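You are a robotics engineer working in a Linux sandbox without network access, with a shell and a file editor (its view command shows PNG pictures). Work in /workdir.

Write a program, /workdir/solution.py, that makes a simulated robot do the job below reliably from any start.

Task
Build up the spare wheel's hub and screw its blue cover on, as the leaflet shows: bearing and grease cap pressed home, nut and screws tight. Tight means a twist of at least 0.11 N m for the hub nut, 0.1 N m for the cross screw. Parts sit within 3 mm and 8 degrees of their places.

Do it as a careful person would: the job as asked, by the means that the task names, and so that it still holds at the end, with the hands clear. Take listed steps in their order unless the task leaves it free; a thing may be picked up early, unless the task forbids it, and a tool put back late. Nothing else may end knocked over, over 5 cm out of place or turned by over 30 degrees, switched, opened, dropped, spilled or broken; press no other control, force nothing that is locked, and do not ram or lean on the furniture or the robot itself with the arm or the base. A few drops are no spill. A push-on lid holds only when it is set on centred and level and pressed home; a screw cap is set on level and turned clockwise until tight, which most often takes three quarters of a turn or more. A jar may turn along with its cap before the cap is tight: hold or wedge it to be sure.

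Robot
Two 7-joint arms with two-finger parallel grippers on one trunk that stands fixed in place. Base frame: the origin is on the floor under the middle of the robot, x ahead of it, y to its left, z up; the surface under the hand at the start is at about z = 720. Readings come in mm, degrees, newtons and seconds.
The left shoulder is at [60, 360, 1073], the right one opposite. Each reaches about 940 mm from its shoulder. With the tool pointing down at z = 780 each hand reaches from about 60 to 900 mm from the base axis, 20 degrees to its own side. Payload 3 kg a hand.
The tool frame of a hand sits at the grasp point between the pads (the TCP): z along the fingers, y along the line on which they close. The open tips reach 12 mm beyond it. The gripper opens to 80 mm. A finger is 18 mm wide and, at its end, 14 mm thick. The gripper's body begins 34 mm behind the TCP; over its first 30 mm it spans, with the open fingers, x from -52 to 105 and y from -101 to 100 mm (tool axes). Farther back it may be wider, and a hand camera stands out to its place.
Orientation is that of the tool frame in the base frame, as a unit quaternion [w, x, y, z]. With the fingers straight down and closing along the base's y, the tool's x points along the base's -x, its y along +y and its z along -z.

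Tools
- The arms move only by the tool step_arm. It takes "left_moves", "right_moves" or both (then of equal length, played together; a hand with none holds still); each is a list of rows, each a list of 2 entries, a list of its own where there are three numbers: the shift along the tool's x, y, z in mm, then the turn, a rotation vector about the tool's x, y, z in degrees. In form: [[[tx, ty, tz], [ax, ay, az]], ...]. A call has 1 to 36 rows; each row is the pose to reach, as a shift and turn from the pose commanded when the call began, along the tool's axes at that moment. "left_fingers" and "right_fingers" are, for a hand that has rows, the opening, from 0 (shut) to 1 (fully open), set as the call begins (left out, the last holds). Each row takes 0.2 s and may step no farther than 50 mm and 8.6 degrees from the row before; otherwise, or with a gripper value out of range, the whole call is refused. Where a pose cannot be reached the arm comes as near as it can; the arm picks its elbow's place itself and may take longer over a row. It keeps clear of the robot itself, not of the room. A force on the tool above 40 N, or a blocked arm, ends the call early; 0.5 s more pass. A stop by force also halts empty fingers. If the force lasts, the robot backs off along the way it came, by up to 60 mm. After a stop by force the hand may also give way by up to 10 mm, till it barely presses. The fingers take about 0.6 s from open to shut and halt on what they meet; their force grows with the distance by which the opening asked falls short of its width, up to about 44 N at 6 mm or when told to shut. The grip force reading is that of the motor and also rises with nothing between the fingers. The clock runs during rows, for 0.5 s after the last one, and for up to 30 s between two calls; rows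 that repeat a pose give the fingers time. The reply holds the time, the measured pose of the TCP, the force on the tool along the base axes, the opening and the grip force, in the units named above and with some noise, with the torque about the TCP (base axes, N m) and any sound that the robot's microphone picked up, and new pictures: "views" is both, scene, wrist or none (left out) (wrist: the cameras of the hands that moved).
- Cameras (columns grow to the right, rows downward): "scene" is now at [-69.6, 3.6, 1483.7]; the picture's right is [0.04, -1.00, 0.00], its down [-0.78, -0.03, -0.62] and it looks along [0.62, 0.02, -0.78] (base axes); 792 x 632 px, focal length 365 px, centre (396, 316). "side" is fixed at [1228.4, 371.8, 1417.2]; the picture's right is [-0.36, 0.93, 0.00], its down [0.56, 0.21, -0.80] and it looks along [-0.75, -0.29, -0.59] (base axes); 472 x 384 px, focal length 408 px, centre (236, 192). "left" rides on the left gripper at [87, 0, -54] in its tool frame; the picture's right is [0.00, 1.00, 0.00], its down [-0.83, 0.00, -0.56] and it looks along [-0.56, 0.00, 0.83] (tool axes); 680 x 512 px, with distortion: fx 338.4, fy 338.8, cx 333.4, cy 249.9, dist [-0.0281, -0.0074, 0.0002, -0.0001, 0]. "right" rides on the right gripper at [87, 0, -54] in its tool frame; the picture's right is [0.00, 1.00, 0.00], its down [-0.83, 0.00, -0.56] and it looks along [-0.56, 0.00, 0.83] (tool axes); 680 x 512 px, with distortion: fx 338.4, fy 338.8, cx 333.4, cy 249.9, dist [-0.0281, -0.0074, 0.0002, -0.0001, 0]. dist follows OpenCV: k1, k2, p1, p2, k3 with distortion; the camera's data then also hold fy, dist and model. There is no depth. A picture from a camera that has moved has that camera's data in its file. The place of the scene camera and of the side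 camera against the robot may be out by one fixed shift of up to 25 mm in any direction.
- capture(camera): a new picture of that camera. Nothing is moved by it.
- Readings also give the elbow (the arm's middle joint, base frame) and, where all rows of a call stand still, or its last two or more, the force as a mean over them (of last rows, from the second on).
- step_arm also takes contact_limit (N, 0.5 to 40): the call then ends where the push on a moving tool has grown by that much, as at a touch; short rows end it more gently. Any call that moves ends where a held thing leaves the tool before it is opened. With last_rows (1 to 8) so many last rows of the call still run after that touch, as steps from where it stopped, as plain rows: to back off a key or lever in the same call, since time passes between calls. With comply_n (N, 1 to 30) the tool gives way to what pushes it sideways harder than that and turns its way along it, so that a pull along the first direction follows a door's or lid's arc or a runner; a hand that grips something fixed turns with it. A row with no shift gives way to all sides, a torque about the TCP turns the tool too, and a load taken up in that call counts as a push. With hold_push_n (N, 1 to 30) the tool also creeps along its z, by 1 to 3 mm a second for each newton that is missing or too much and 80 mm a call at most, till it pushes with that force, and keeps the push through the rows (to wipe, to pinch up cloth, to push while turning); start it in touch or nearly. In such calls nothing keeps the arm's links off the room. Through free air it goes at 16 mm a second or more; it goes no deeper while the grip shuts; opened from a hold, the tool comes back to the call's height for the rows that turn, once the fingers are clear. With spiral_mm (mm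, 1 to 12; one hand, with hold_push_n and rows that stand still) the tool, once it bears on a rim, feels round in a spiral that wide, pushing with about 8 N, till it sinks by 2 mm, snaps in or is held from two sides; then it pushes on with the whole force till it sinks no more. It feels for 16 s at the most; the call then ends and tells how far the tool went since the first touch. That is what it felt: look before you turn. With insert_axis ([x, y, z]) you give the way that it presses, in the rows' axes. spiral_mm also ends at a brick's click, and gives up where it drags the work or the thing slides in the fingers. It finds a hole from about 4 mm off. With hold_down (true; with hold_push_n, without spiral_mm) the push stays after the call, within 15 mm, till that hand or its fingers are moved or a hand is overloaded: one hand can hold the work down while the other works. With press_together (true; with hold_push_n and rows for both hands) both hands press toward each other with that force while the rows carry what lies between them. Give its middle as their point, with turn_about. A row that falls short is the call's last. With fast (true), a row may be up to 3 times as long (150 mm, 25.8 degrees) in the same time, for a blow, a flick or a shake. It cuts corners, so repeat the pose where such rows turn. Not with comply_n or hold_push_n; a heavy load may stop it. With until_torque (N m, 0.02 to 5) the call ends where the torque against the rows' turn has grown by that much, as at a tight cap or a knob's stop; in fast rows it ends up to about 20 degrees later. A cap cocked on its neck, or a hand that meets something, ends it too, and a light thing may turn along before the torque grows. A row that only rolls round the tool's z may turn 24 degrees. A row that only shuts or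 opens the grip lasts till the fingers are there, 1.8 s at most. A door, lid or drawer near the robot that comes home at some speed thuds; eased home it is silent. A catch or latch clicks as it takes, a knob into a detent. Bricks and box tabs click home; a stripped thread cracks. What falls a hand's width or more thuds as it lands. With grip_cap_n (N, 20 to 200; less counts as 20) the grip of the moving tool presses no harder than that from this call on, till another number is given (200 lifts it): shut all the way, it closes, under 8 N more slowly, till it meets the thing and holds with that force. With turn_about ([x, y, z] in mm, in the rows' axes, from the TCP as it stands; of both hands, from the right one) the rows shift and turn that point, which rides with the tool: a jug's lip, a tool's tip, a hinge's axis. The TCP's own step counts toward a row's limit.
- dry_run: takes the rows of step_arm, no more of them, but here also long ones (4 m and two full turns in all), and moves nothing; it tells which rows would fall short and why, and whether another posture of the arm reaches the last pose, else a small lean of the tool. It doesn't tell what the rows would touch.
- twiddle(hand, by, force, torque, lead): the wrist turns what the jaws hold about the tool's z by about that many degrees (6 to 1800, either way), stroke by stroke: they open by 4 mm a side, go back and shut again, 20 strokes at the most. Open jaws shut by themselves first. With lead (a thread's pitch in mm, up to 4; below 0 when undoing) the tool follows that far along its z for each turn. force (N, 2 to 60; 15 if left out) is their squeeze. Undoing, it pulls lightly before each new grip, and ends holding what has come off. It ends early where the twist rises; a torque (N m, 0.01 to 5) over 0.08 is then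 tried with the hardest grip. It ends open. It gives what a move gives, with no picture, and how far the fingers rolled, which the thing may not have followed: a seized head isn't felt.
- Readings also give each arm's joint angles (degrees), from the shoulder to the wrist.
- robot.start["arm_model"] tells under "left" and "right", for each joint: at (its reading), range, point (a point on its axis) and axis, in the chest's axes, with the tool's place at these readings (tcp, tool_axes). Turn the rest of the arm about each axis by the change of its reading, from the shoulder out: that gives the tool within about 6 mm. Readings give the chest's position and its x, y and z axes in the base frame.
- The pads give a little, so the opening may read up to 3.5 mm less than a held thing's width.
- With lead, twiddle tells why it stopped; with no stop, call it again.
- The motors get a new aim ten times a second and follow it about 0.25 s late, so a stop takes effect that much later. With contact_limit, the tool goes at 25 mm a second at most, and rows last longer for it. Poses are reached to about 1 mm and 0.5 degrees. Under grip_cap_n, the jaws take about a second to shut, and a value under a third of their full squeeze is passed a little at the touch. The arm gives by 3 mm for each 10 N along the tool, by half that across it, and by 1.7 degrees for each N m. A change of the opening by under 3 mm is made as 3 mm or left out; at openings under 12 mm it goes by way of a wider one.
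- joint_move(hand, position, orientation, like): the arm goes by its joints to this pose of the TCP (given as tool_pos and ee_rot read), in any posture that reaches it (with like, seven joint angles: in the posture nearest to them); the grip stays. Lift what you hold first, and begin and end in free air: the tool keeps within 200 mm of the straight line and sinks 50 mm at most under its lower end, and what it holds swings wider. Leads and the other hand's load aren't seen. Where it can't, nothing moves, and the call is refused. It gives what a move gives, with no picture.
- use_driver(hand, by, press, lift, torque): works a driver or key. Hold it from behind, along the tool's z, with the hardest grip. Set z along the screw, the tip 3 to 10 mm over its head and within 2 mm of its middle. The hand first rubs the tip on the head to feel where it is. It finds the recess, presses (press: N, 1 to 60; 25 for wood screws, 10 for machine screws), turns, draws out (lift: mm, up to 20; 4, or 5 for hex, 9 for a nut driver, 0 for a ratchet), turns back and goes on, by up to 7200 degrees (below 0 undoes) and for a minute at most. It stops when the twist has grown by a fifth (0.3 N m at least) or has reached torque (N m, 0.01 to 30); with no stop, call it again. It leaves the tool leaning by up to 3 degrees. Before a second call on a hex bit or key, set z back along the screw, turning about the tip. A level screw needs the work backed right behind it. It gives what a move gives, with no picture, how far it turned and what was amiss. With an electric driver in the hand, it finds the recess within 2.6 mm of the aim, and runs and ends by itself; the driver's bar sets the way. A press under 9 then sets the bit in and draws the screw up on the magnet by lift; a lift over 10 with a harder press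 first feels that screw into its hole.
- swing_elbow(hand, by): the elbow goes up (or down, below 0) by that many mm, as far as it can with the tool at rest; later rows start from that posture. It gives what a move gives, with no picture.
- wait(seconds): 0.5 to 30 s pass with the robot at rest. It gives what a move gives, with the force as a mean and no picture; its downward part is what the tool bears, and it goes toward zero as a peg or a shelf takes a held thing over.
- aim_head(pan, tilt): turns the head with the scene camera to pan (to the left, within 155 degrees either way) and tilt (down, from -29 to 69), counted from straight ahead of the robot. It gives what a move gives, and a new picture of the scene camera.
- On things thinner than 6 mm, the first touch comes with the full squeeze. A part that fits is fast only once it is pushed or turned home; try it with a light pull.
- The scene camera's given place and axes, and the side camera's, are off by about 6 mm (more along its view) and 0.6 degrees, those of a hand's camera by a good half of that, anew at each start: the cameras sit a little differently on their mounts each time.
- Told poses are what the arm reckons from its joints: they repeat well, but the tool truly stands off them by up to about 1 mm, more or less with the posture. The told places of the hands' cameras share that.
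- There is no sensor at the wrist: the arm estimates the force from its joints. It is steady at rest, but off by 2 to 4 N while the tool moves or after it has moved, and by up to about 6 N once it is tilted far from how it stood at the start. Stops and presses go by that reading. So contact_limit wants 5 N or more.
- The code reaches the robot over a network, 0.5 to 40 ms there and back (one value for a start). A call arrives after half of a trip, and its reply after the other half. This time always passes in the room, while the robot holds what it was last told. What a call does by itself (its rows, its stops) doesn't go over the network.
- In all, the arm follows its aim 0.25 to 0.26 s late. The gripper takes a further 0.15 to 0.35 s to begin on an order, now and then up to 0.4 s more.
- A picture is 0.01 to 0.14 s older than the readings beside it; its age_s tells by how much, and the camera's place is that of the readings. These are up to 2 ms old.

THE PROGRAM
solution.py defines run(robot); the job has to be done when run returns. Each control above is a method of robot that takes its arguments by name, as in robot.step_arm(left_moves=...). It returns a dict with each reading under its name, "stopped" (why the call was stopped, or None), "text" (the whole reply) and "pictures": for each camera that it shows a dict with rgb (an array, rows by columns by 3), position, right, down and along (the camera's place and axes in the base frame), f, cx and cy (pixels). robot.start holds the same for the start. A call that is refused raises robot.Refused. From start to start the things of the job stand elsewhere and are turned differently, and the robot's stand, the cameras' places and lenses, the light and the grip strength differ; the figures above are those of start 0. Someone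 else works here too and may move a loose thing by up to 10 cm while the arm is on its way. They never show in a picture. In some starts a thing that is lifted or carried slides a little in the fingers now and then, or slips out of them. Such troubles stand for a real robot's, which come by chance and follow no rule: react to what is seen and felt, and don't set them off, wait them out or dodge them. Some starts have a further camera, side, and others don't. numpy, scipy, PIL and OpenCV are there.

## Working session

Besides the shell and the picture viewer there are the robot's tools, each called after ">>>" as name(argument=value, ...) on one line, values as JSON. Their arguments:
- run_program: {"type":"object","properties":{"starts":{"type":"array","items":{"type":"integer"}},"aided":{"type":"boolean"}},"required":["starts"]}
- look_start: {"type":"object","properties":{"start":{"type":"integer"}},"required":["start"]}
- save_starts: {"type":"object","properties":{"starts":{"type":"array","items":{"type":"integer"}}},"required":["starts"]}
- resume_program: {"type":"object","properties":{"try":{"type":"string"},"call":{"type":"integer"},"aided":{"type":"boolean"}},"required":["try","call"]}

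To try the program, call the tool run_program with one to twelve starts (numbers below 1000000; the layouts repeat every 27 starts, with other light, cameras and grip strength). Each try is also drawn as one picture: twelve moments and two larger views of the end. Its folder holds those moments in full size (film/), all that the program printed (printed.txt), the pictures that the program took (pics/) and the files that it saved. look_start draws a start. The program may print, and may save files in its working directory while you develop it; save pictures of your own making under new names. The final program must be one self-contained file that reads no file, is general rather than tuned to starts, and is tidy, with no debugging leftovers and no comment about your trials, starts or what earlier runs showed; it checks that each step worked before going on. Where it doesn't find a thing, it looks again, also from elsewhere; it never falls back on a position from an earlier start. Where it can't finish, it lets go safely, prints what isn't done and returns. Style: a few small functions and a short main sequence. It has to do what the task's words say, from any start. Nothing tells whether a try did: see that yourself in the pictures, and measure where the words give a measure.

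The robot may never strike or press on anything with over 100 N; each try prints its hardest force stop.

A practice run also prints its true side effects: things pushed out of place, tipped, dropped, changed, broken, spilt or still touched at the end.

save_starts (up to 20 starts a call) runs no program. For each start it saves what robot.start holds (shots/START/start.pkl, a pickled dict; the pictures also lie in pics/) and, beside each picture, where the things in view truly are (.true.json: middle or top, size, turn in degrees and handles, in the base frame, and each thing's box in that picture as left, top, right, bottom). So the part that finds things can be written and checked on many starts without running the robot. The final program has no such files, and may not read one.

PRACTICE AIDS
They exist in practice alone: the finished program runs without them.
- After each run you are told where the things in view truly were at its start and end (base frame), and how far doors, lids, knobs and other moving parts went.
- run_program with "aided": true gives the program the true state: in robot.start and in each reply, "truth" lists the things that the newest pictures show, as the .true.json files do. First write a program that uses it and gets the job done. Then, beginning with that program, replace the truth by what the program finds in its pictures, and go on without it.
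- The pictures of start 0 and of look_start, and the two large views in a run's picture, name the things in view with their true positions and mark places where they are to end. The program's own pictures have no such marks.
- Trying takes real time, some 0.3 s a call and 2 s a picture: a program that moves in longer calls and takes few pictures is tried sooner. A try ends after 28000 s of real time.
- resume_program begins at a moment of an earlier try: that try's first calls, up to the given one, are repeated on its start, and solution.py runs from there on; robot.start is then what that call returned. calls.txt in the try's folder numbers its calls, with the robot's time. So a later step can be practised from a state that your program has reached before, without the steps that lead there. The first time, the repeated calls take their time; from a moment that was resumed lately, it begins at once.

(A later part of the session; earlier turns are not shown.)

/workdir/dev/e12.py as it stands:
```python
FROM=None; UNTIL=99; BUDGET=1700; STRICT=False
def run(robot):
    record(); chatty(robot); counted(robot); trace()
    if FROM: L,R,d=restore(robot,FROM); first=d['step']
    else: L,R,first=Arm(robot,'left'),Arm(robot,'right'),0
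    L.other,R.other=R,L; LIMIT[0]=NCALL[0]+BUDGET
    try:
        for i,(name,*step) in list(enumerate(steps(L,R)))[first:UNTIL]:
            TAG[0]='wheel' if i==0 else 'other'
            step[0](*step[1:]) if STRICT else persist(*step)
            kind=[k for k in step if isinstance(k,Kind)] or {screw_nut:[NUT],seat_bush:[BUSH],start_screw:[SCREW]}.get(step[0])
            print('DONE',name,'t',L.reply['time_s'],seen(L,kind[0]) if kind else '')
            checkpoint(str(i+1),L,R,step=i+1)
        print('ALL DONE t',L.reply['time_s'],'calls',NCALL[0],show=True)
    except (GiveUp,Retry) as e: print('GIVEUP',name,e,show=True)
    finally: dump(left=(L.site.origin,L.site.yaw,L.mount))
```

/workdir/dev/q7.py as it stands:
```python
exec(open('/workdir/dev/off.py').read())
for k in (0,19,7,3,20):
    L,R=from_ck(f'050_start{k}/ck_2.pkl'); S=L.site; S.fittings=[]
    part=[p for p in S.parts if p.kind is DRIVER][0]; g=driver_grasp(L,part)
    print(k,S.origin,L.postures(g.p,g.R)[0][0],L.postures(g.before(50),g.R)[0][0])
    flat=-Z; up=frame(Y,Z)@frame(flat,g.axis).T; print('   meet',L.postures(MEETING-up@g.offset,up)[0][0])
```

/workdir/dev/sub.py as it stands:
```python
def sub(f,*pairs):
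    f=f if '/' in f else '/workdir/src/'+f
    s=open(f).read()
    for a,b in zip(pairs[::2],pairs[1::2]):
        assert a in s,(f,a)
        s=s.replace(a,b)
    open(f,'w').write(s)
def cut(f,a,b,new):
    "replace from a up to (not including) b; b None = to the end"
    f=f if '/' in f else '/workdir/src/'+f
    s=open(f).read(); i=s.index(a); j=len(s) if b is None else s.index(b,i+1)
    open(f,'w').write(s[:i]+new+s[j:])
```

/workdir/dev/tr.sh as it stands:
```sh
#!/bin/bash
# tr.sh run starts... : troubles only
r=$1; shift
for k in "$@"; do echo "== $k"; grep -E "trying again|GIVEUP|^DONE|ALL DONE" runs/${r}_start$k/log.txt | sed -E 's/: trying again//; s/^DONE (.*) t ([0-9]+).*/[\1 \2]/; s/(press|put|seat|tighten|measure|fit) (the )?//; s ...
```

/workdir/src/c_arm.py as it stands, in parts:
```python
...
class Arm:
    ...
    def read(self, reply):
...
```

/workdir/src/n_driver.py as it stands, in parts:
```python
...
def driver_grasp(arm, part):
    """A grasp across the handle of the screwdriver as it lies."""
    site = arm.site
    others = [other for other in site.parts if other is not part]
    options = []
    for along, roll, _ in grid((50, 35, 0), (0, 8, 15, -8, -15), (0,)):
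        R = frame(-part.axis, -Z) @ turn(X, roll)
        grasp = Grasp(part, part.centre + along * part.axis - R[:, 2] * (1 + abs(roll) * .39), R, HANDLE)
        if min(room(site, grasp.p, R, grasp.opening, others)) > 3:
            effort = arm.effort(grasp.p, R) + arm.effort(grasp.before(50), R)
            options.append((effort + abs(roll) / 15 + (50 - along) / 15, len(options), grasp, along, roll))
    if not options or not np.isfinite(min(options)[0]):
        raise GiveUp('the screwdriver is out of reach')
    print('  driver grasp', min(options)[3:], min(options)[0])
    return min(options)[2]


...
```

```bash
cd /workdir; cat src/g_find.py
```

```text
# ---------------------------------------------------------------- finding the parts

def ramp(value, low, high):
    return np.clip((value - low) / (high - low), 0, 1)


def tints(rgb):
    """How red and how yellow a colour is."""
    r, g, b = np.moveaxis(rgb, -1, 0)
    return np.stack([(r - g) / (r + g + 3), (g - b) / (g + b + 3)], -1)


def wood_tint(site, views):
    board = site.at(0, 0, 0) + grid(np.arange(-70, 225, 6), np.arange(235, 455, 6), (BOARD,)) @ site.axes.T
    seen = [sample(view.picture['rgb'], view.project(board[view.shows(board) > .99])) for view in views]
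    return np.median(tints(np.concatenate(seen).astype(float)), 0)


def backdrop(image, masks, size):
    """The mean of an image round each pixel, taken within the mask that the pixel belongs to."""
    def mean(values, box=(int(size) * 2 + 1,) * 2):
        return cv2.blur(cv2.blur(cv2.blur(values, box), box), box)
    return sum(mask * mean(image * mask) / (mean(mask) + 1e-4) for mask in masks)


def colour_map(rgb, colour, wood, masks, size):
    """From 0 to 1: how well each pixel matches a part's colour. masks: the board, and what is beside it."""
    red, yellow = np.moveaxis(tints(rgb) - wood, -1, 0).astype(np.float32)
    if colour == 'red':
        return ramp(red, .06, .2) * ramp(yellow, .08, 0)
    if colour == 'orange':
        return ramp(red, .1, .2) * ramp(yellow, .05, .15)
    if colour == 'gold':
        return ramp(red, .17, .1) * ramp(yellow, .08, .22)
    if colour in ('dark', 'odd'):
        light = np.log(rgb[..., 0] + 6)
        light = light - backdrop(light, masks, size)
        return ramp(-light, .2, 1.) if colour == 'dark' else ramp(np.abs(light), .15, .8)
    warmth, light = np.clip(red + yellow, -.3, .03), np.log(rgb[..., 2] + 3)
    usual = backdrop(warmth, masks, size)
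    grey = np.clip((usual - warmth) / np.maximum(usual + .24, .1), -.3, 1)
    light = light - backdrop(light, masks, size)
    if colour == 'black':
        return grey * (.6 + .4 * ramp(light, .1, -.4)) * ramp(light, .8, .4) + .2 * ramp(light, -.1, -.6)
    if colour == 'steel':
        return np.maximum(grey * ramp(light, -.5, 0), ramp(warmth, -.04, -.12) * ramp(light, .1, .6))
    return grey


def on_wheel(colour):
    """What tells a colour from the wheel, which is not of wood."""
    return {'black': 'dark', 'grey': 'odd', 'steel': 'odd'}.get(colour, colour)


def mark_board(site, view):
    """Marks the board in a picture, so that its edge does not pass for a part's."""
    rim = [(-300, 100), (-300, BOARD_SIDE - .8), (BOARD_END - .4, BOARD_SIDE - .8), (BOARD_END - .4, 100)]
    px = view.project(np.concatenate([np.linspace(site.at(*rim[i - 1], BOARD), site.at(*rim[i], BOARD), 40)
                                      for i in range(4)]))
    view.board = np.zeros_like(view.free)
    cv2.fillPoly(view.board, [np.c_[px.real, px.imag].clip(-3000, 3000).round().astype(np.int32)], 1)


def colour_at(site, view, colour, points):
    def make():
        masks = [(mask * view.free).astype(np.float32) for mask in (view.board, 1 - view.board)]
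        return colour_map(blurred(view.picture['rgb'].astype(np.float32), 1), colour, site.wood, masks, 25)
    return view.lookup(colour, make, view.project(points))


def worth(view, points):
    """How much a picture tells about points: it should be near, steep and out of the shade."""
    sight, px = view.eye - points, view.project(points)
    light = view.lookup('light', lambda: ramp(blurred(view.log[..., 1], 5), 2.4, 4.1), px).clip(0) ** 2
    return sample(view.free, px) * light * (200 / norm(sight)) ** 2 * (sight[..., 2] / norm(sight)) ** 3


def worth_near(view, place):
    return worth(view, place + grid((-7, 7), (-7, 7), (0,))).mean()


def match(site, views, kind, centres, axes, blur):
    """For rows of poses: how well the pictures show such a part there, by its edges and its colour."""
    total = weight = 0
    colour = on_wheel(kind.colour) if site.ground(centres.mean(0)) > BOARD else kind.colour
    weights = np.array([worth_near(view, centres.mean(0)) for view in views]) + 1e-4
    for view, w in zip(views, weights / weights.max()):
        if view.board is None:
            mark_board(site, view)
        points, pieces = outline(kind, centres, axes, view.eye)
        px = view.project(points)
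        pieces = view.project(points + pieces) - px
        lengths = np.abs(pieces)
        shown = (sample(view.free, px) * lengths).sum(1) / lengths.sum(1)
        edges = (view.agreement(px, pieces, blur) * lengths).sum(1) / lengths.sum(1)
        inside, beside = (colour_at(site, view, colour, p).mean(1) for p in surface(kind, centres, axes, view.eye))
        total += w * (2 * edges if kind is CAP else edges + (inside - beside) * shown ** 2)
        weight += w * shown
    return total / (weight + .1)


def resting(site, kind, places, axes):
    """Centres of parts that stand over these places on the board or the table."""
    points = skin(kind, axes)
    return np.c_[places[:, :2], (site.ground(places[:, None] + points) - points[..., 2]).max(1)]


def unsupported(site, kind, centres, axes):
    """For rows of leaning poses: the gap to a second support, which is the other floor or the wall."""
    points = centres[:, None] + skin(kind, axes)
    heights, on_board = points[..., 2] - site.ground(points), site.ground(points) == BOARD
    gaps = np.maximum(np.where(on_board, heights, 9).min(1), np.where(on_board, 9, heights).min(1))
    return np.minimum(gaps, np.abs(WALL - site.local(points)[..., 1].max(1)))


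def tilted(tilt, heading):
    t, h = np.radians(tilt), np.radians(heading)
    return np.stack([np.sin(t) * np.cos(h), np.sin(t) * np.sin(h), np.cos(t)], -1)


def search_pose(site, views, kind, place, tilts, rounds=5, level=None, headings=(0, 360)):
    """The best pose near a place with a tilt in this range, by a random search that narrows in."""
    random, count = np.random.default_rng(0), (120 if tilts[1] > tilts[0] else 50) * rounds
    first = count * (6 if kind is DRIVER else 1)
    places = place + random.uniform(-1, 1, (first, 3)) * (.3 * kind.radius + 2 + .2 * rounds)
    axes = tilted(random.uniform(*tilts, first), random.uniform(*headings, first))
    for spread, blur in ((2, 2.5), (1.2, 1.5), (.7, 1), (.4, 1), (0, 1))[:rounds]:
        centres = resting(site, kind, places, axes) if level is None else places * [1, 1, 0] + level * Z
        scores = match(site, views, kind, centres, axes, blur)
        if tilts[1] > tilts[0] and level is None:
            scores -= .02 * np.minimum(unsupported(site, kind, centres, axes), 7)
        best = np.argsort(-scores)[:10].repeat(count // 25)
        part = Part(kind, centres[best[0]], axes[best[0]], scores[best[0]], level)
        places = centres[best] + random.normal(0, spread * .7, (len(best), 3))
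        axes = unit(axes[best] + random.normal(0, spread / kind.extent, (len(best), 3)))
        axes = tilted(np.clip(angle(axes, Z), *tilts), angle_about(Z, X, axes))
    return part


def locate(site, views, kind, place, rounds=5):
    """The pose that best explains a part near a place. It may stand, lie or lean, which is less likely."""
    views = sorted(views, key=lambda view: -worth_near(view, place))[:3 if rounds > 2 else 2]
    ways = [((0, 0), 0), ((8, 20 if kind is CAP else 60), .04)]
    if kind is SCREW:
        ways = [((80, 80), 0), ((180, 180), .03), ((25, 135), .04)]
    elif kind in (BUSH, SPACER, NUT):
        ways.insert(1, ((90, 90), .05))
    found = [(search_pose(site, views, kind, place, tilts, rounds), doubt) for tilts, doubt in ways[:rounds]]
    return max(found, key=lambda pair: pair[0].score - pair[1])[0]


def seated(site, views, kind, place):
    """The best match for a part that stands upright on a seat near this place."""
    views = sorted(views, key=lambda view: -worth_near(view, place))[:3]
    return search_pose(site, views, kind, place, (0, 0), level=place[2])


def refine(views, part, spread, reaches=(3, 2, 2)):
    """Fits a part's outline to the pictures' edges. spread: how far it may shift (x, y, z) and lean."""
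    def posed(x):
        return part.centre + x[:3], unit(part.axis + np.radians(x[3:]) @ across(part.axis))

    def model(x, view):
        points, pieces = outline(part.kind, *(value[None] for value in posed(x)), view.eye)
        return points[0], unit(pieces[0])
    x, share = fit(views, model, np.zeros(5), [*spread, spread[3]], reaches)
    return Part(part.kind, *posed(x), part.score, part.level), share


def top_view(site, views, height):
    """Places on a grid of 1 mm over the board and the table, and their colours as all pictures show them."""
    targets = site.local(np.array([view.target for view in views]))
    xs, ys = (np.arange(low, high) for low, high in zip(np.maximum(targets.min(0)[:2] - 130, -240),
                                                        np.minimum(targets.max(0)[:2] + 130, (480, WALL - 2))))
    places = site.at(0, 0, 0) + grid(xs, ys, (0,)).reshape(len(xs), len(ys), 3) @ site.axes.T
    places[..., 2] = site.ground(places) + height
    rgb = total = 0
    for view in views:
        weight = worth(view, places)[..., None] ** 2
        rgb, total = rgb + sample(view.picture['rgb'], view.project(places)) * weight, total + weight
    return places, (rgb / (total + 1e-9)).astype(np.float32), total[..., 0] > 1e-3


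def spots(places, image, usable, size, count):
    """The middles of the clearest blobs of about this radius."""
    blobs = blurred(image * usable, size * .6)
    peaks = np.argwhere((blobs == cv2.dilate(blobs, np.ones((9, 9)))) & (blobs > .05) & usable)
    return [places[i, j] for i, j in sorted(peaks, key=lambda ij: -blobs[tuple(ij)])[:count]]


def candidates(site, views, kind, count, known):
    """Poses that parts of a kind may have, beside those that are known."""
    places, rgb, seen = top_view(site, views, {CAP: 39, DRIVER: 15}.get(kind, 5))
    ground = site.ground(places)
    usable = seen & (site.distance(places * [1, 1, 0] + Z * np.maximum(ground + 8, BOARD + 8)[..., None]) > 1.5)
    usable &= (ground <= BOARD) | site.dropped
    for part in known + site.fittings:
        usable &= part.distance(places) > 2
    size = max(.9 * kind.radius, 5)
    masks = [(usable & (ground == level)).astype(np.float32) for level in np.unique(ground[usable])]
    image, wheel = (colour_map(blurred(rgb, .7), colour, site.wood, masks, 2.5 * size)
                    for colour in (kind.colour, on_wheel(kind.colour)))
    image = np.where(ground > BOARD, wheel, image)
    found = spots(places, image, usable, size, 3 if kind.colour in ('red', 'orange', 'gold') else 20)
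    if kind is DRIVER:
        return [lying_driver(site, views, place) for place in found]
    rough = sorted((locate(site, views, kind, place, 2) for place in found), key=lambda part: -part.score)
    return [locate(site, views, kind, part.centre) for part in rough[:count + 3] if part.score > .25]


def lying_driver(site, views, place):
    views = sorted(views, key=lambda view: -worth_near(view, place))[:3]
    return search_pose(site, views, DRIVER, place, (86.5, 87), level=site.ground(place) + 12.3)


def find_parts(site, views, wanted):
    """Adds to the list the parts that these pictures show, and returns them; wanted says how many of each kind."""
    parts, known = site.parts, len(site.parts)
    views = [view.without([] if site.fitted else site.fittings) for view in views]
    for group in ([DRIVER], [CAP], [BEARING], [SEAL], [NUT], [WASHER], [SPACER, BUSH, SCREW]):
        views = [view.without(parts) for view in views]
        left = {kind: wanted[kind] for kind in group if wanted.get(kind)}
        found = [part for kind in left for part in candidates(site, views, kind, left[kind], parts)]
        for part in sorted(found, key=lambda part: -part.score):
            apart = all(other.distance(part.skin()).min() > -2.5 and other.distance(part.centre) > 1 for other in parts)
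            in_vain = sum(norm(grasp.part.centre - part.centre) < 5 for grasp in site.failures)
            if part.score > (.7 if part.kind is DRIVER else .55) + .1 * in_vain and apart and left[part.kind]:
                parts.append(part)
                left[part.kind] -= 1
    return parts[known:]
```

```bash
cd /workdir; python - <<'EOF'
exec(open('/workdir/dev/sub.py').read())
sub('n_driver.py',"(1 + abs(roll) * .39)","(1 + abs(roll) * .43)","others)) > 3:","others)) > 2.4:")
EOF
python dev/q7.py; dev/mk.sh dev/x3.py dev/e12.py
```

```text
  driver grasp (np.float64(50.0), np.float64(15.0)) 3.4003819760331604
0 [437.6  64.9   0.1] [  9.2  14.3  -1.4 164.1   7.9  16.6 -90.5] [  9.8   2.5  -3.2 165.5   3.8  27.  -87.5]
   meet [ -26.7    6.9   42.1  127.3   94.7   73.7 -132.5]
  driver grasp (np.float64(50.0), np.float64(15.0)) 3.515725753543663
19 [437.1 114.9   0.1] [ -3.3  14.2  -0.2 164.5  -3.3  16.3 -90.5] [  3.9   2.3  -6.8 165.8  -1.2  26.9 -92. ]
   meet [  70.1    9.2  -58.2  127.6  101.4   83.9 -131. ]
  driver grasp (np.float64(50.0), np.float64(15.0)) 2.6219746375948607
7 [437.6 214.5  -0. ] [-23.2  15.7  -0.4 160.7 -19.1  18.4 -95. ] [ -17.2    4.6   -3.9  162.3  -11.2   27.6 -101. ]
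   meet [ -40.     8.9   56.2  127.3   93.1   71.1 -132.5]
  driver grasp (np.float64(50.0), np.float64(15.0)) 1.6837746769717032
3 [486.4 115.6  -0.1] [ -3.6  17.4   0.5 156.2  -2.5  21.4 -90.5] [  0.6   7.6  -3.1 157.1  -0.4  30.3 -92. ]
   meet [  70.5    9.2  -58.6  127.7  101.4   83.9 -131. ]
  driver grasp (np.float64(50.0), np.float64(8.0)) 0.7023949687126069
20 [538.3  65.7  -0. ] [  5.   20.9   0.1 151.6   2.3  15.4 -87.5] [  6.5  11.4  -1.5 153.2   2.4  23.5 -87.5]
   meet [  26.4    5.4  -12.3  127.3   98.3   78.4 -132.5]
2011 solution.py
```

>>> run_program(starts=[0,1,3,4,6,7,16,19,20], aided=true)

```text
start 0: the program ran to its end; ended at 784 s after 464 calls; force stops 3, the hardest at 49 N; side effects: fw driver is still touched; picture: runs/052_start0/film.png
truly, at the start (base frame, mm): spacer middle [676.0, 323.0, 730.0], turned -28.0 degrees; dust seal middle [672.0, 513.0, 732.0], turned 8.0 degrees; axle washer middle [562.0, 345.0, 743.0], turned -90.0 degrees; rubber bush middle [559.0, 419.0, 737.0], turned -46.0 degrees; rubber bush middle [521.0, 426.0, 737.0], turned -29.0 degrees; rubber bush middle [487.0, 386.0, 737.0], turned -90.0 degrees; rubber bush middle [623.0, 382.0, 737.0], turned 146.0 degrees; blue cover middle [452.0, -300.0, 772.0], turned -90.0 degrees; ball bearing middle [721.0, 325.0, 725.0], turned 6.0 degrees; hub nut middle [603.0, 328.0, 737.0], turned 59.0 degrees; grease cap middle [562.0, 509.0, 751.0], turned -149.0 degrees; cross screw middle [510.0, 536.0, 724.0], turned 71.0 degrees; cross screw middle [662.0, 472.0, 734.0], turned 106.0 degrees; cross screw middle [404.0, 402.0, 736.0], turned -45.0 degrees; cross screw middle [432.0, 339.0, 743.0], turned -90.0 degrees; spare wheel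 middle [437.0, 65.0, 779.0], turned -90.0 degrees
truly, at the end (base frame, mm): spacer middle [437.0, 64.0, 798.0], turned 127.0 degrees; dust seal middle [672.0, 513.0, 732.0], turned 8.0 degrees; axle washer middle [562.0, 345.0, 743.0], turned -90.0 degrees; rubber bush middle [559.0, 419.0, 737.0], turned -47.0 degrees; rubber bush middle [521.0, 426.0, 737.0], turned -29.0 degrees; rubber bush middle [487.0, 386.0, 737.0], turned -90.0 degrees; rubber bush middle [623.0, 382.0, 737.0], turned 146.0 degrees; blue cover middle [452.0, -300.0, 772.0], turned -90.0 degrees; ball bearing middle [437.0, 65.0, 788.0], turned 11.0 degrees; hub nut middle [603.0, 328.0, 737.0], turned 59.0 degrees; grease cap middle [562.0, 509.0, 751.0], turned -149.0 degrees; cross screw middle [662.0, 472.0, 734.0], turned 106.0 degrees; cross screw middle [404.0, 402.0, 736.0], turned -45.0 degrees; cross screw middle [432.0, 339.0, 743.0], turned -90.0 degrees; cross screwdriver middle [558.0, 43.0, 1044.0], turned 127.0 degrees; spare wheel middle [437.0, 65.0, 779.0], turned -90.0 degrees
GIVEUP put the dust seal on it went wrong too often

start 1: the program ran to its end; ended at 893 s after 680 calls; force stops 3, the hardest at 45 N; side effects: none; picture: runs/052_start1/film.png
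truly, at the start (base frame, mm): spacer middle [622.0, 405.0, 737.0], turned -90.0 degrees; dust seal middle [646.0, 473.0, 735.0], turned -31.0 degrees; axle washer middle [562.0, 345.0, 743.0], turned -90.0 degrees; rubber bush middle [491.0, 503.0, 737.0], turned 35.0 degrees; rubber bush middle [379.0, 534.0, 725.0], turned -73.0 degrees; rubber bush middle [522.0, 307.0, 737.0], turned -91.0 degrees; rubber bush middle [719.0, 329.0, 725.0], turned 108.0 degrees; blue cover middle [452.0, -300.0, 772.0], turned -90.0 degrees; ball bearing middle [623.0, 317.0, 737.0], turned 79.0 degrees; hub nut middle [562.0, 405.0, 737.0], turned -90.0 degrees; grease cap middle [397.0, 433.0, 751.0], turned 9.0 degrees; cross screw middle [523.0, 473.0, 736.0], turned -157.0 degrees; cross screw middle [568.0, 537.0, 731.0], turned 61.0 degrees; cross screw middle [432.0, 386.0, 743.0], turned -90.0 degrees; cross screw middle [432.0, 339.0, 743.0], turned -90.0 degrees; spare wheel middle [437.0, 65.0, 779.0], turned -90.0 degrees
truly, at the end (base frame, mm): spacer middle [437.0, 65.0, 798.0], turned -89.0 degrees; dust seal middle [437.0, 65.0, 797.0], turned -63.0 degrees; axle washer middle [437.0, 65.0, 805.0], turned -85.0 degrees; rubber bush middle [511.0, -9.0, 816.0], turned 68.0 degrees; rubber bush middle [379.0, 534.0, 725.0], turned -73.0 degrees; rubber bush middle [510.0, 138.0, 817.0], turned -92.0 degrees; rubber bush middle [364.0, 138.0, 816.0], turned -179.0 degrees; blue cover middle [452.0, -300.0, 772.0], turned -90.0 degrees; ball bearing middle [437.0, 65.0, 788.0], turned 84.0 degrees; hub nut middle [437.0, 65.0, 811.0], turned 0.0 degrees; grease cap middle [437.0, 65.0, 803.0], turned 8.0 degrees; cross screw middle [522.0, 474.0, 736.0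], turned 147.0 degrees; cross screw middle [568.0, 537.0, 731.0], turned 61.0 degrees; cross screw middle [432.0, 339.0, 743.0], turned -90.0 degrees; cross screwdriver middle [246.0, 349.0, 747.0], turned 53.0 degrees; spare wheel middle [437.0, 65.0, 779.0], turned -90.0 degrees
GIVEUP seat bush 4 it went wrong too often

start 3: the program ran to its end; ended at 891 s after 577 calls; force stops 5, the hardest at 60 N; side effects: fw wheel was pushed out of place; fw driver is still touched; picture: runs/052_start3/film.png
truly, at the start (base frame, mm): spacer middle [774.0, 422.0, 725.0], turned 54.0 degrees; dust seal middle [497.0, 580.0, 732.0], turned 32.0 degrees; axle washer middle [612.0, 395.0, 743.0], turned -90.0 degrees; rubber bush middle [677.0, 568.0, 737.0], turned -50.0 degrees; rubber bush middle [619.0, 498.0, 737.0], turned 73.0 degrees; rubber bush middle [771.0, 363.0, 725.0], turned -87.0 degrees; rubber bush middle [611.0, 438.0, 737.0], turned 46.0 degrees; blue cover middle [502.0, -250.0, 772.0], turned -90.0 degrees; ball bearing middle [685.0, 414.0, 737.0], turned -36.0 degrees; hub nut middle [734.0, 414.0, 725.0], turned -15.0 degrees; grease cap middle [593.0, 565.0, 751.0], turned 16.0 degrees; cross screw middle [401.0, 566.0, 736.0], turned 104.0 degrees; cross screw middle [433.0, 472.0, 736.0], turned 74.0 degrees; cross screw middle [482.0, 436.0, 743.0], turned -90.0 degrees; cross screw middle [482.0, 389.0, 743.0], turned -90.0 degrees; spare wheel middle [487.0, 115.0, 779.0], turned -90.0 degrees
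truly, at the end (base frame, mm): spacer middle [386.0, 156.0, 798.0], turned 19.0 degrees; dust seal middle [497.0, 580.0, 732.0], turned 31.0 degrees; axle washer middle [611.0, 394.0, 743.0], turned -90.0 degrees; rubber bush middle [676.0, 567.0, 737.0], turned -50.0 degrees; rubber bush middle [618.0, 497.0, 737.0], turned 73.0 degrees; rubber bush middle [771.0, 363.0, 725.0], turned -87.0 degrees; rubber bush middle [610.0, 437.0, 737.0], turned 46.0 degrees; blue cover middle [497.0, -282.0, 772.0], turned -84.0 degrees; ball bearing middle [386.0, 156.0, 788.0], turned -63.0 degrees; hub nut middle [734.0, 414.0, 725.0], turned -15.0 degrees; grease cap middle [592.0, 564.0, 751.0], turned 16.0 degrees; cross screw middle [400.0, 565.0, 736.0], turned 104.0 degrees; cross screw middle [432.0, 472.0, 736.0], turned 74.0 degrees; cross screwdriver middle [405.0, 51.0, 903.0], turned 83.0 degrees; wheel board middle [481.0, 94.0, 738.0], turned -90.0 degrees; spare wheel middle [386.0, 156.0, 779.0], turned -119.0 degrees
GIVEUP put the dust seal on no screwdriver was found

start 4: the program ran to its end; ended at 1208 s after 779 calls; force stops 4, the hardest at 46 N; side effects: fw driver is still touched; picture: runs/052_start4/film.png
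truly, at the start (base frame, mm): spacer middle [792.0, 399.0, 725.0], turned -159.0 degrees; dust seal middle [773.0, 460.0, 732.0], turned 166.0 degrees; axle washer middle [662.0, 345.0, 743.0], turned -90.0 degrees; rubber bush middle [674.0, 533.0, 725.0], turned -135.0 degrees; rubber bush middle [511.0, 451.0, 737.0], turned -127.0 degrees; rubber bush middle [587.0, 386.0, 737.0], turned -90.0 degrees; rubber bush middle [664.0, 403.0, 737.0], turned -69.0 degrees; blue cover middle [552.0, -300.0, 772.0], turned -90.0 degrees; ball bearing middle [722.0, 345.0, 737.0], turned -90.0 degrees; hub nut middle [816.0, 394.0, 725.0], turned 120.0 degrees; grease cap middle [665.0, 464.0, 751.0], turned 53.0 degrees; cross screw middle [525.0, 529.0, 730.0], turned 71.0 degrees; cross screw middle [539.0, 531.0, 724.0], turned 95.0 degrees; cross screw middle [483.0, 403.0, 736.0], turned -177.0 degrees; cross screw middle [532.0, 339.0, 743.0], turned -90.0 degrees; spare wheel middle [537.0, 65.0, 779.0], turned -90.0 degrees
truly, at the end (base frame, mm): spacer middle [537.0, 65.0, 798.0], turned -154.0 degrees; dust seal middle [537.0, 64.0, 797.0], turned 161.0 degrees; axle washer middle [537.0, 64.0, 805.0], turned -85.0 degrees; rubber bush middle [674.0, 533.0, 725.0], turned -135.0 degrees; rubber bush middle [611.0, 139.0, 816.0], turned 179.0 degrees; rubber bush middle [611.0, -9.0, 816.0], turned -93.0 degrees; rubber bush middle [464.0, 139.0, 816.0], turned -6.0 degrees; blue cover middle [552.0, -300.0, 772.0], turned -90.0 degrees; ball bearing middle [537.0, 65.0, 788.0], turned -91.0 degrees; hub nut middle [537.0, 65.0, 811.0], turned -124.0 degrees; grease cap middle [537.0, 65.0, 803.0], turned 34.0 degrees; cross screw middle [483.0, 403.0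, 736.0], turned -177.0 degrees; cross screw middle [532.0, 339.0, 743.0], turned -90.0 degrees; cross screwdriver middle [449.0, 387.0, 793.0], turned 89.0 degrees; spare wheel middle [537.0, 65.0, 779.0], turned -90.0 degrees; wheel board middle [532.0, 45.0, 738.0], turned -90.0 degrees
GIVEUP seat bush 4 it went wrong too often

start 6: the program ran to its end; ended at 1227 s after 810 calls; force stops 2, the hardest at 40 N; side effects: fw driver is still touched; picture: runs/052_start6/film.png
truly, at the start (base frame, mm): spacer middle [622.0, 313.0, 737.0], turned 132.0 degrees; dust seal middle [439.0, 510.0, 735.0], turned 147.0 degrees; axle washer middle [562.0, 345.0, 743.0], turned -90.0 degrees; rubber bush middle [492.0, 541.0, 728.0], turned -140.0 degrees; rubber bush middle [628.0, 538.0, 728.0], turned 179.0 degrees; rubber bush middle [701.0, 334.0, 728.0], turned -58.0 degrees; rubber bush middle [714.0, 364.0, 725.0], turned 174.0 degrees; blue cover middle [452.0, -300.0, 772.0], turned -90.0 degrees; ball bearing middle [559.0, 408.0, 737.0], turned 178.0 degrees; hub nut middle [720.0, 404.0, 725.0], turned -37.0 degrees; grease cap middle [554.0, 475.0, 751.0], turned -90.0 degrees; cross screw middle [470.0, 447.0, 736.0], turned 103.0 degrees; cross screw middle [375.0, 456.0, 736.0], turned -2.0 degrees; cross screw middle [432.0, 386.0, 743.0], turned -90.0 degrees; cross screw middle [432.0, 339.0, 743.0], turned -90.0 degrees; spare wheel middle [437.0, 65.0, 779.0], turned -90.0 degrees
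truly, at the end (base frame, mm): spacer middle [437.0, 65.0, 798.0], turned 131.0 degrees; dust seal middle [436.0, 64.0, 797.0], turned -116.0 degrees; axle washer middle [438.0, 65.0, 805.0], turned -85.0 degrees; rubber bush middle [492.0, 541.0, 728.0], turned -140.0 degrees; rubber bush middle [628.0, 538.0, 728.0], turned 179.0 degrees; rubber bush middle [364.0, 138.0, 816.0], turned -140.0 degrees; rubber bush middle [511.0, -9.0, 816.0], turned -162.0 degrees; blue cover middle [452.0, -300.0, 772.0], turned -90.0 degrees; ball bearing middle [437.0, 65.0, 788.0], turned 176.0 degrees; hub nut middle [437.0, 65.0, 811.0], turned 99.0 degrees; grease cap middle [437.0, 65.0, 803.0], turned -120.0 degrees; cross screw middle [472.0, 447.0, 736.0], turned 47.0 degrees; cross screw middle [375.0, 457.0, 736.0], turned 53.0 degrees; cross screw middle [432.0, 386.0, 743.0], turned -90.0 degrees; cross screw middle [432.0, 339.0, 743.0], turned -90.0 degrees; cross screwdriver middle [574.0, 45.0, 1031.0], turned 8.0 degrees
GIVEUP seat bush 3 it went wrong too often

start 7: the program ran to its end; ended at 1283 s after 821 calls; force stops 10, the hardest at 48 N; side effects: fw driver is still touched; picture: runs/052_start7/film.png
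truly, at the start (base frame, mm): spacer middle [601.0, 540.0, 737.0], turned -175.0 degrees; dust seal middle [652.0, 560.0, 735.0], turned -30.0 degrees; axle washer middle [562.0, 495.0, 743.0], turned -90.0 degrees; rubber bush middle [491.0, 645.0, 737.0], turned 145.0 degrees; rubber bush middle [460.0, 591.0, 737.0], turned -167.0 degrees; rubber bush middle [487.0, 536.0, 737.0], turned -90.0 degrees; rubber bush middle [605.0, 492.0, 737.0], turned -37.0 degrees; blue cover middle [452.0, -150.0, 772.0], turned -90.0 degrees; ball bearing middle [666.0, 471.0, 737.0], turned 89.0 degrees; hub nut middle [562.0, 555.0, 737.0], turned -90.0 degrees; grease cap middle [589.0, 654.0, 751.0], turned 146.0 degrees; cross screw middle [394.0, 619.0, 736.0], turned 20.0 degrees; cross screw middle [394.0, 589.0, 736.0], turned -82.0 degrees; cross screw middle [432.0, 536.0, 743.0], turned -90.0 degrees; cross screw middle [432.0, 489.0, 743.0], turned -90.0 degrees; spare wheel middle [437.0, 215.0, 779.0], turned -90.0 degrees
truly, at the end (base frame, mm): spacer middle [437.0, 215.0, 798.0], turned -176.0 degrees; dust seal middle [438.0, 215.0, 797.0], turned -21.0 degrees; axle washer middle [438.0, 215.0, 805.0], turned -80.0 degrees; rubber bush middle [510.0, 141.0, 815.0], turned -178.0 degrees; rubber bush middle [363.0, 142.0, 816.0], turned -160.0 degrees; rubber bush middle [364.0, 289.0, 816.0], turned -180.0 degrees; rubber bush middle [511.0, 289.0, 815.0], turned -28.0 degrees; blue cover middle [439.0, 216.0, 836.0], turned -90.0 degrees; ball bearing middle [437.0, 215.0, 788.0], turned 94.0 degrees; hub nut middle [437.0, 215.0, 811.0], turned 124.0 degrees; grease cap middle [437.0, 215.0, 803.0], turned -113.0 degrees; cross screw middle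 [511.0, 288.0, 820.0], turned 11.0 degrees; cross screw middle [511.0, 141.0, 816.0], turned -18.0 degrees; cross screwdriver middle [520.0, 222.0, 915.0], turned -73.0 degrees; spare wheel middle [437.0, 215.0, 779.0], turned -90.0 degrees; wheel board middle [432.0, 195.0, 738.0], turned -90.0 degrees
GIVEUP drive screw 2 it went wrong too often

start 16: the program ran to its end; ended at 1265 s after 848 calls; force stops 1, the hardest at 40 N; side effects: fw driver is still touched; picture: runs/052_start16/film.png
truly, at the start (base frame, mm): spacer middle [801.0, 377.0, 725.0], turned -169.0 degrees; dust seal middle [571.0, 559.0, 735.0], turned -84.0 degrees; axle washer middle [662.0, 395.0, 743.0], turned -90.0 degrees; rubber bush middle [565.0, 498.0, 737.0], turned -131.0 degrees; rubber bush middle [479.0, 527.0, 737.0], turned -3.0 degrees; rubber bush middle [828.0, 452.0, 725.0], turned 114.0 degrees; rubber bush middle [763.0, 431.0, 737.0], turned -124.0 degrees; blue cover middle [552.0, -250.0, 772.0], turned -90.0 degrees; ball bearing middle [726.0, 380.0, 737.0], turned -84.0 degrees; hub nut middle [704.0, 457.0, 737.0], turned 110.0 degrees; grease cap middle [753.0, 572.0, 750.0], turned -12.0 degrees; cross screw middle [681.0, 543.0, 736.0], turned 102.0 degrees; cross screw middle [476.0, 486.0, 736.0], turned -109.0 degrees; cross screw middle [532.0, 436.0, 743.0], turned -90.0 degrees; cross screw middle [537.0, 358.0, 736.0], turned -46.0 degrees; spare wheel middle [537.0, 115.0, 779.0], turned -90.0 degrees
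truly, at the end (base frame, mm): spacer middle [537.0, 115.0, 798.0], turned 170.0 degrees; dust seal middle [537.0, 114.0, 797.0], turned 7.0 degrees; axle washer middle [537.0, 115.0, 805.0], turned -95.0 degrees; rubber bush middle [463.0, 42.0, 816.0], turned -140.0 degrees; rubber bush middle [611.0, 42.0, 816.0], turned 24.0 degrees; rubber bush middle [464.0, 189.0, 816.0], turned 49.0 degrees; rubber bush middle [611.0, 189.0, 816.0], turned -180.0 degrees; blue cover middle [535.0, 113.0, 837.0], turned -87.0 degrees; ball bearing middle [537.0, 115.0, 788.0], turned -114.0 degrees; hub nut middle [537.0, 115.0, 811.0], turned -129.0 degrees; grease cap middle [537.0, 115.0, 803.0], turned 75.0 degrees; cross screw middle [457.0, 181.0, 820.0], turned 113.0 degrees; cross screw middle [532.0, 380.0, 744.0], turned 7.0 degrees; cross screw middle [610.0, 42.0, 819.0], turned -24.0 degrees; cross screw middle [536.0, 357.0, 736.0], turned -102.0 degrees; cross screwdriver middle [585.0, 98.0, 938.0], turned 76.0 degrees
GIVEUP put screw 2 in it went wrong too often

start 19: the program ran to its end; ended at 1457 s after 968 calls; force stops 6, the hardest at 51 N; side effects: fw driver is still touched; picture: runs/052_start19/film.png
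truly, at the start (base frame, mm): spacer middle [484.0, 457.0, 737.0], turned -158.0 degrees; dust seal middle [582.0, 515.0, 735.0], turned -59.0 degrees; axle washer middle [562.0, 395.0, 743.0], turned -90.0 degrees; rubber bush middle [388.0, 478.0, 737.0], turned 6.0 degrees; rubber bush middle [363.0, 573.0, 737.0], turned 27.0 degrees; rubber bush middle [718.0, 423.0, 725.0], turned -94.0 degrees; rubber bush middle [660.0, 397.0, 737.0], turned -66.0 degrees; blue cover middle [452.0, -250.0, 772.0], turned -90.0 degrees; ball bearing middle [576.0, 458.0, 737.0], turned 69.0 degrees; hub nut middle [681.0, 465.0, 730.0], turned 105.0 degrees; grease cap middle [488.0, 554.0, 751.0], turned 159.0 degrees; cross screw middle [639.0, 563.0, 736.0], turned 116.0 degrees; cross screw middle [374.0, 529.0, 736.0], turned 154.0 degrees; cross screw middle [432.0, 436.0, 743.0], turned -90.0 degrees; cross screw middle [432.0, 389.0, 743.0], turned -90.0 degrees; spare wheel middle [437.0, 115.0, 779.0], turned -90.0 degrees
truly, at the end (base frame, mm): spacer middle [437.0, 115.0, 798.0], turned -158.0 degrees; dust seal middle [438.0, 115.0, 797.0], turned -84.0 degrees; axle washer middle [437.0, 114.0, 805.0], turned -94.0 degrees; rubber bush middle [511.0, 188.0, 816.0], turned 90.0 degrees; rubber bush middle [363.0, 42.0, 816.0], turned 34.0 degrees; rubber bush middle [510.0, 41.0, 815.0], turned -38.0 degrees; rubber bush middle [364.0, 189.0, 816.0], turned -51.0 degrees; blue cover middle [438.0, 116.0, 836.0], turned -90.0 degrees; ball bearing middle [437.0, 115.0, 788.0], turned 75.0 degrees; hub nut middle [437.0, 115.0, 811.0], turned 72.0 degrees; grease cap middle [437.0, 115.0, 803.0], turned -157.0 degrees; cross screw middle [511.0, 188.0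, 819.0], turned 95.0 degrees; cross screw middle [364.0, 188.0, 819.0], turned -180.0 degrees; cross screw middle [511.0, 41.0, 816.0], turned 42.0 degrees; cross screwdriver middle [534.0, 115.0, 922.0], turned -57.0 degrees; spare wheel middle [437.0, 115.0, 779.0], turned -90.0 degrees
GIVEUP drive screw 2 it went wrong too often

start 20: the program ran to its end; ended at 516 s after 354 calls; force stops 3, the hardest at 42 N; side effects: fw driver is still touched; picture: runs/052_start20/film.png
truly, at the start (base frame, mm): spacer middle [722.0, 405.0, 737.0], turned -90.0 degrees; dust seal middle [772.0, 528.0, 730.0], turned -178.0 degrees; axle washer middle [662.0, 345.0, 743.0], turned -90.0 degrees; rubber bush middle [724.0, 535.0, 728.0], turned 0.0 degrees; rubber bush middle [485.0, 534.0, 728.0], turned -1.0 degrees; rubber bush middle [820.0, 330.0, 725.0], turned 112.0 degrees; rubber bush middle [658.0, 384.0, 737.0], turned 100.0 degrees; blue cover middle [552.0, -300.0, 772.0], turned -90.0 degrees; ball bearing middle [722.0, 345.0, 737.0], turned -90.0 degrees; hub nut middle [807.0, 401.0, 725.0], turned -28.0 degrees; grease cap middle [725.0, 468.0, 751.0], turned -101.0 degrees; cross screw middle [518.0, 533.0, 724.0], turned 106.0 degrees; cross screw middle [479.0, 420.0, 736.0], turned 73.0 degrees; cross screw middle [532.0, 386.0, 743.0], turned -90.0 degrees; cross screw middle [537.0, 312.0, 736.0], turned -51.0 degrees; spare wheel middle [537.0, 65.0, 779.0], turned -90.0 degrees
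truly, at the end (base frame, mm): spacer middle [537.0, 65.0, 798.0], turned -96.0 degrees; dust seal middle [772.0, 528.0, 730.0], turned -178.0 degrees; axle washer middle [662.0, 345.0, 743.0], turned -90.0 degrees; rubber bush middle [724.0, 535.0, 728.0], turned 0.0 degrees; rubber bush middle [485.0, 534.0, 728.0], turned -1.0 degrees; rubber bush middle [820.0, 330.0, 725.0], turned 112.0 degrees; rubber bush middle [658.0, 384.0, 737.0], turned 100.0 degrees; blue cover middle [552.0, -300.0, 772.0], turned -90.0 degrees; ball bearing middle [537.0, 65.0, 788.0], turned -91.0 degrees; hub nut middle [807.0, 401.0, 725.0], turned -28.0 degrees; grease cap middle [725.0, 468.0, 751.0], turned -101.0 degrees; cross screw middle [518.0, 533.0, 724.0], turned 106.0 degrees; cross screw middle [479.0, 420.0, 736.0], turned 73.0 degrees; cross screw middle [532.0, 386.0, 743.0], turned -90.0 degrees; cross screw middle [537.0, 312.0, 736.0], turned -51.0 degrees; cross screwdriver middle [559.0, 29.0, 1047.0], turned -91.0 degrees
GIVEUP put the dust seal on it went wrong too often
```

```bash
cd /workdir; dev/tr.sh 052 0 1 3 4 6 7 16 19 20; for k in 0 20; do echo == $k; grep -n -A200 "DONE put the spacer" runs/052_start$k/log.txt | sed -E 's/ M \[[^]]*\]//; s/ +/ /g' | cut -c1-260 | head -40; done
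```

```text
== 0
[bearing 105];a part slipped out;[spacer 164];the left arm found no way;the screwdriver lies elsewhere;the left arm was stopped on its way;the screwdriver lies elsewhere;4 the left arm found no way;GIVEUP dust seal on it went wrong too often;
== 1
[hub nut 329];a part slipped out;[bush 3 491];the left arm was stopped on its way;the rubber bush lies elsewhere;the left arm found no way;the screwdriver lies elsewhere;a part slipped out;3 the left arm found no way;GIVEUP bush 4 it went wrong too often;
== 3
[spacer 128];the left arm was stopped on its way;the screwdriver lies elsewhere;the left arm was stopped on its way;2 the left arm found no way;a part slipped out;the left arm was stopped on its way;GIVEUP dust seal on no screwdriver was found;
== 4
[bush 3 535];2 the left arm found no way;the screwdriver lies elsewhere;the left arm was stopped on its way;the screwdriver lies elsewhere;2 the left arm was stopped on its way;the left arm found no way;GIVEUP bush 4 it went wrong too often;
== 6
[bush 2 564];the left arm found no way;the screwdriver lies elsewhere;2 a part slipped out;2 the screwdriver lies elsewhere;the left arm was stopped on its way;the right hand missed the screwdriver;GIVEUP bush 3 it went wrong too often;
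== 7
[hub nut 303];the grease cap lies elsewhere;[drive screw 1 1265];8 the left arm was stopped on its way;GIVEUP drive screw 2 it went wrong too often;
== 16
[screw 1 774];the screw has not stayed in its hole;2 the screw lies elsewhere;the screw did not go in;the screw lies elsewhere;the left arm found no way;the screwdriver lies elsewhere;the left arm was stopped on its way;GIVEUP screw 2 in it went wrong too often;
== 19
[wheel 23];a part slipped out;[hub nut 371];the grease cap lies elsewhere;a part slipped out;[screw 3 1012];the screw lies elsewhere;[drive screw 1 1357];3 the left arm was stopped on its way;a part slipped out;the screwdriver lies elsewhere;3 the left arm was stopped on its way;GIVEUP drive screw 2 it went wrong too often;
== 20
[spacer 127];the left arm was stopped on its way;the screwdriver lies elsewhere;2 the left arm was stopped on its way;4 the right hand missed the screwdriver;GIVEUP dust seal on it went wrong too often;
== 0
25:DONE put the spacer on t 164.4 [([-0.6, -0.9, 797.9], 0, 127.0)]
26-CHECKPOINT 3 call 120
27- driver grasp (np.float64(50.0), np.float64(15.0)) 3.430371277063874
28- POSTURE [ 7. -4. -2. 153. -0. 31. -65.] [ 10. -0. -10. 0. -1. 0. 1.] None
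29- again t 175.8 True screwdriver(-99,311|87|1.55) err [ 0.9 -13.2 -2.7]/0 0.84 0.00 [0.7 0.5]
30- grip screwdriver sq 1 pitch 0 w 33.5 t 181.4 [339.7 327.1 754. ] F [0.1 0. 0.9] op 33.0 | 
31-driver t 182.8 [345.1 327.1 799.5] F [ 0.8 -1.6 -2.9] op 33.0 | 
32-the left arm found no way: trying again
33-reach in t 208.8 [ 560.1 40.1 1027.9] F [ 1.4 -2.6 0.2] op 5.0 | 
34-reach in t 222.7 [ 560.4 39.8 1127.2] F [ 0.1 -1.1 1.6] op 32.0 | 
35-reach in t 240.5 [ 560.1 40.2 1027.9] F [-0.8 -3.8 -0.2] op 5.0 | 
36-reach in t 256.1 [ 559.3 40.1 1110.3] F [ 1.4 -1.3 -1.6] op 33.0 | 
37-laid t 274.1 [339.2 326.6 752.1] F [1. 0. 1.4] op 33.0 | stopped in row 8 (left hand): the force on the tool changed by as much as was asked; the c
38-STOP call 177 stopped in row 1 (left hand): the force on the tool passed its limit at 42 N (th left [338.5, 326.8, 753.4] [2.0, -0.1, 2.2] [-25.6, 16.7, 24.0, 163.4, -23.6, 18.2, -68.6] onto_axle>fetch>lay_driver_back>let_go>release>hold>rows
39- driver grasp (np.float64(50.0), np.float64(15.0)) 3.4140435479311173
40- look_for ['screwdriver'] [-100. 312. 744.] ['screwdriver(-97,312|87|1.55) err [ -0.5 -13.1 -2.7]/0']
41- again t 294.7 False screwdriver(-99,311|87|1.55) err [ -3.1 -14.2 -2.7]/0 0.87 0.00 [3.4 1.4]
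42-the screwdriver lies elsewhere: trying again
43- driver grasp (np.float64(50.0), np.float64(15.0)) 3.5747214866465846
44- again t 308.8 True screwdriver(-96,313|87|1.55) err [ -0. -12.9 -2.7]/0 0.88 0.00 [1.2 0.5]
45- grip screwdriver sq 1 pitch 0 w 33.5 t 319.2 [338. 328.2 754.5] F [-0.3 0. 1.3] op 33.0 | 
46-driver t 320.3 [343.7 327.9 798.2] F [ 1.1 -1.8 -1.2] op 33.0 | 
47-REFUSED it found no way there; nothing moved [ 561. 48. 1110.] [ -8. 6. 23. 127. 96. 76. -132.]
48-REFUSED it found no way there; nothing moved [ 561. 48. 1110.] [ -8. 6. 23. 127. 96. 76. -132.]
49-reach in t 351.1 [ 560.5 39.9 1027.7] F [ 1.2 -4. -0.3] op 5.0 | 
50- POSTURE [34. 6. -2. 93. 0. 81. 32.] [-8. 0. 8. -0. -0. 0. 0.] None
51-reach in t 366.4 [ 559.8 39.9 1126.9] F [ 0.4 -0.9 1.5] op 31.7 | 
52-STOP call 232 stopped (left hand): the force on the tool passed its limit at 49 N (the reading left [507.0, 101.3, 954.4] [-1.5, -0.7, 5.6] [23.9, 3.4, 6.0, 133.7, 0.1, 41.5, 29.8] fetch>rake_out>measure_tip>go>travel><genexpr>>by_joints
53-the left arm was stopped on its way: trying again
54-reach in t 394.5 [ 560.4 39.9 1027.8] F [ 2.4 -2.5 -0.4] op 5.0 | 
55-reach in t 413.7 [ 559.8 39.5 1110.3] F [-0.2 -1.8 -2. ] op 32.3 | 
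56-laid t 429.6 [338.2 328.3 751.9] F [ 1. -0.1 7. ] op 32.3 | stopped in row 8 (left hand): the force on the tool changed by as much as was asked; the c
57-STOP call 266 stopped in row 1 (left hand): the force on the tool passed its limit at 41 N (th left [336.7, 328.4, 752.3] [0.4, 0.2, 0.6] [-11.6, 15.3, 13.1, 164.3, -16.2, 16.4, -78.0] onto_axle>fetch>lay_driver_back>let_go>release>hold>rows
58- driver grasp (np.float64(50.0), np.float64(15.0)) 3.5514613184026222
59- POSTURE [ -2. 2. 9. 166. -0. 27. -89.] [ 8. -0. -8. 0. 1. -0. -0.] None
60- look_for ['screwdriver'] [-97. 313. 744.] ['screwdriver(-97,306|86|1.54) err [ -1.1 -13.3 -2.7]/0']
61- again t 449.9 False screwdriver(-96,313|87|1.55) err [-0. -6.9 -2.7]/0 0.91 0.00 [-0. -5.]
62-the screwdriver lies elsewhere: trying again
63- driver grasp (np.float64(35.0), np.float64(15.0)) 4.530078683357042
64- again t 463.9 True screwdriver(-97,306|86|1.54) err [ -0.9 -13.4 -2.7]/0 0.97 0.00 [ 0.6 -0.1]
== 20
14:DONE put the spacer on t 127.7 [([-1.2, -0.6, 798.0], 0, -96.0)]
15-CHECKPOINT 3 call 98
16- driver grasp (np.float64(50.0), np.float64(8.0)) 0.6975945651939672
17- again t 140.4 True screwdriver(-99,312|86|1.45) err [ 1.2 -12.3 -2.7]/0 0.90 0.00 [0.3 0.1]
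18- grip screwdriver sq 1 pitch 0 w 33.5 t 151.3 [438.3 328. 751.4] F [ 0.5 -0.2 0.6] op 32.9 | 
19-driver t 152.4 [441.5 328. 796.2] F [ 0.1 -0.1 -1.7] op 32.9 | 
20-reach in t 180.1 [ 559.8 39.9 1028.3] F [-1.5 1.2 -2.2] op 5.1 | 
21-reach in t 198.8 [ 560.3 40. 1127.4] F [ 1.3 0.4 -0.4] op 30.2 | 
22- POSTURE [ 22. 17. 2. 123. -1. 40. 25.] [ 1. -3. 2. -7. 0. 10. 2.] stopped (left hand):
23-STOP call 147 stopped (left hand): the force on the tool passed its limit at 40 N (the reading left [585.3, 94.8, 962.5] [-0.5, 2.6, 0.2] [23.0, 14.3, 3.9, 116.6, -0.8, 49.6, 27.4] fetch>rake_out>measure_tip>go>travel><genexpr>>by_joints
24-the left arm was stopped on its way: trying again
25-reach in t 221.5 [ 559.8 40.1 1028.2] F [-0.6 0.3 -2.2] op 5.1 | 
26-reach in t 241.8 [ 560.1 40.6 1110.7] F [4.3 1.7 3.6] op 31.9 | 
27-laid t 270.1 [438.5 327.9 748.6] F [-1.2 3.2 0.7] op 31.6 | 
28- driver grasp (np.float64(50.0), np.float64(8.0)) 0.6965726967025944
29- look_for ['screwdriver'] [-100. 312. 744.] ['screwdriver(-97,309|87|1.55) err [ 0. -12.8 -2.7]/22']
30- again t 289.3 False screwdriver(-99,312|86|1.45) err [ -2.8 -10.3 -2.7]/22 0.90 0.00 [ 3.3 -1.9]
31-the screwdriver lies elsewhere: trying again
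32- driver grasp (np.float64(50.0), np.float64(8.0)) 0.705886596793978
33- again t 301.8 True screwdriver(-97,309|87|1.55) err [ 0.1 -12.6 -2.7]/22 0.90 0.00 [0.3 0.3]
34- grip screwdriver sq 1 pitch 0 w 33.5 t 306.7 [442. 325.5 751.2] F [0.1 1.6 1.1] op 31.6 | 
35-driver t 308.0 [444.2 325.8 796.3] F [-0.1 1.1 -1.1] op 31.6 | 
36-reach in t 328.9 [ 559.9 39.8 1027.6] F [-2.7 0.9 -2.9] op 5.4 | 
37-reach in t 346.2 [ 560. 40.5 1126.8] F [0.1 0.8 1.7] op 28.9 | 
38- POSTURE [ 22. 17. 2. 123. -1. 40. 25.] [ 1. -3. 2. -6. -1. 9. 3.] stopped (left hand):
39-STOP call 232 stopped (left hand): the force on the tool passed its limit at 40 N (the reading left [586.1, 96.0, 961.4] [-0.6, 1.4, 1.9] [23.1, 14.3, 3.7, 116.8, -1.5, 49.1, 27.7] fetch>rake_out>measure_tip>go>travel><genexpr>>by_joints
40-the left arm was stopped on its way: trying again
41-reach in t 374.9 [ 560. 40.4 1028.6] F [-0.4 1.5 -1.7] op 5.1 | 
42-reach in t 395.2 [ 560.3 40.5 1110.6] F [5.2 1.6 1.5] op 32.1 | 
43-laid t 414.0 [441.3 325.5 748.3] F [-0.3 0.7 -0.5] op 31.9 | stopped in row 8 (left hand): the force on the tool changed by as much as was asked; the c
44- driver grasp (np.float64(50.0), np.float64(8.0)) 0.7036249735362881
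45- again t 425.0 True screwdriver(-96,308|87|1.55) err [ -0.6 -11.4 -2.7]/22 0.90 0.00 [ 0.7 -1.9]
46- grip screwdriver sq 1 pitch 0 w 33.5 t 433.7 [442.3 325.1 751.7] F [1.8 1.4 1.3] op 31.6 | 
47-driver t 434.9 [444.4 324.2 795.9] F [1.2 0. 1. ] op 31.6 | 
48- POSTURE [ 24. 21. -5. 130. -2. 51. -56.] [-1. -5. -5. 5. 4. -2. -9.] stopped (left hand):
49-STOP call 290 stopped (left hand): the force on the tool passed its limit at 42 N (the reading left [489.4, 262.1, 841.3] [-2.9, 4.1, 5.8] [23.5, 15.3, -10.1, 135.0, 1.8, 49.1, -65.3] rake_out>take_driver>change_grip>go>travel><genexpr>>by_joints
50-the left arm was stopped on its way: trying again
51-reach in t 467.2 [ 560.7 40.6 1028.1] F [ 0.1 1.6 -2.3] op 0.0 | 
52-the right hand missed the screwdriver: trying again
53-reach in t 480.0 [ 560. 39.8 1027.8] F [-0.3 1.2 -0.7] op 0.0 | 
```

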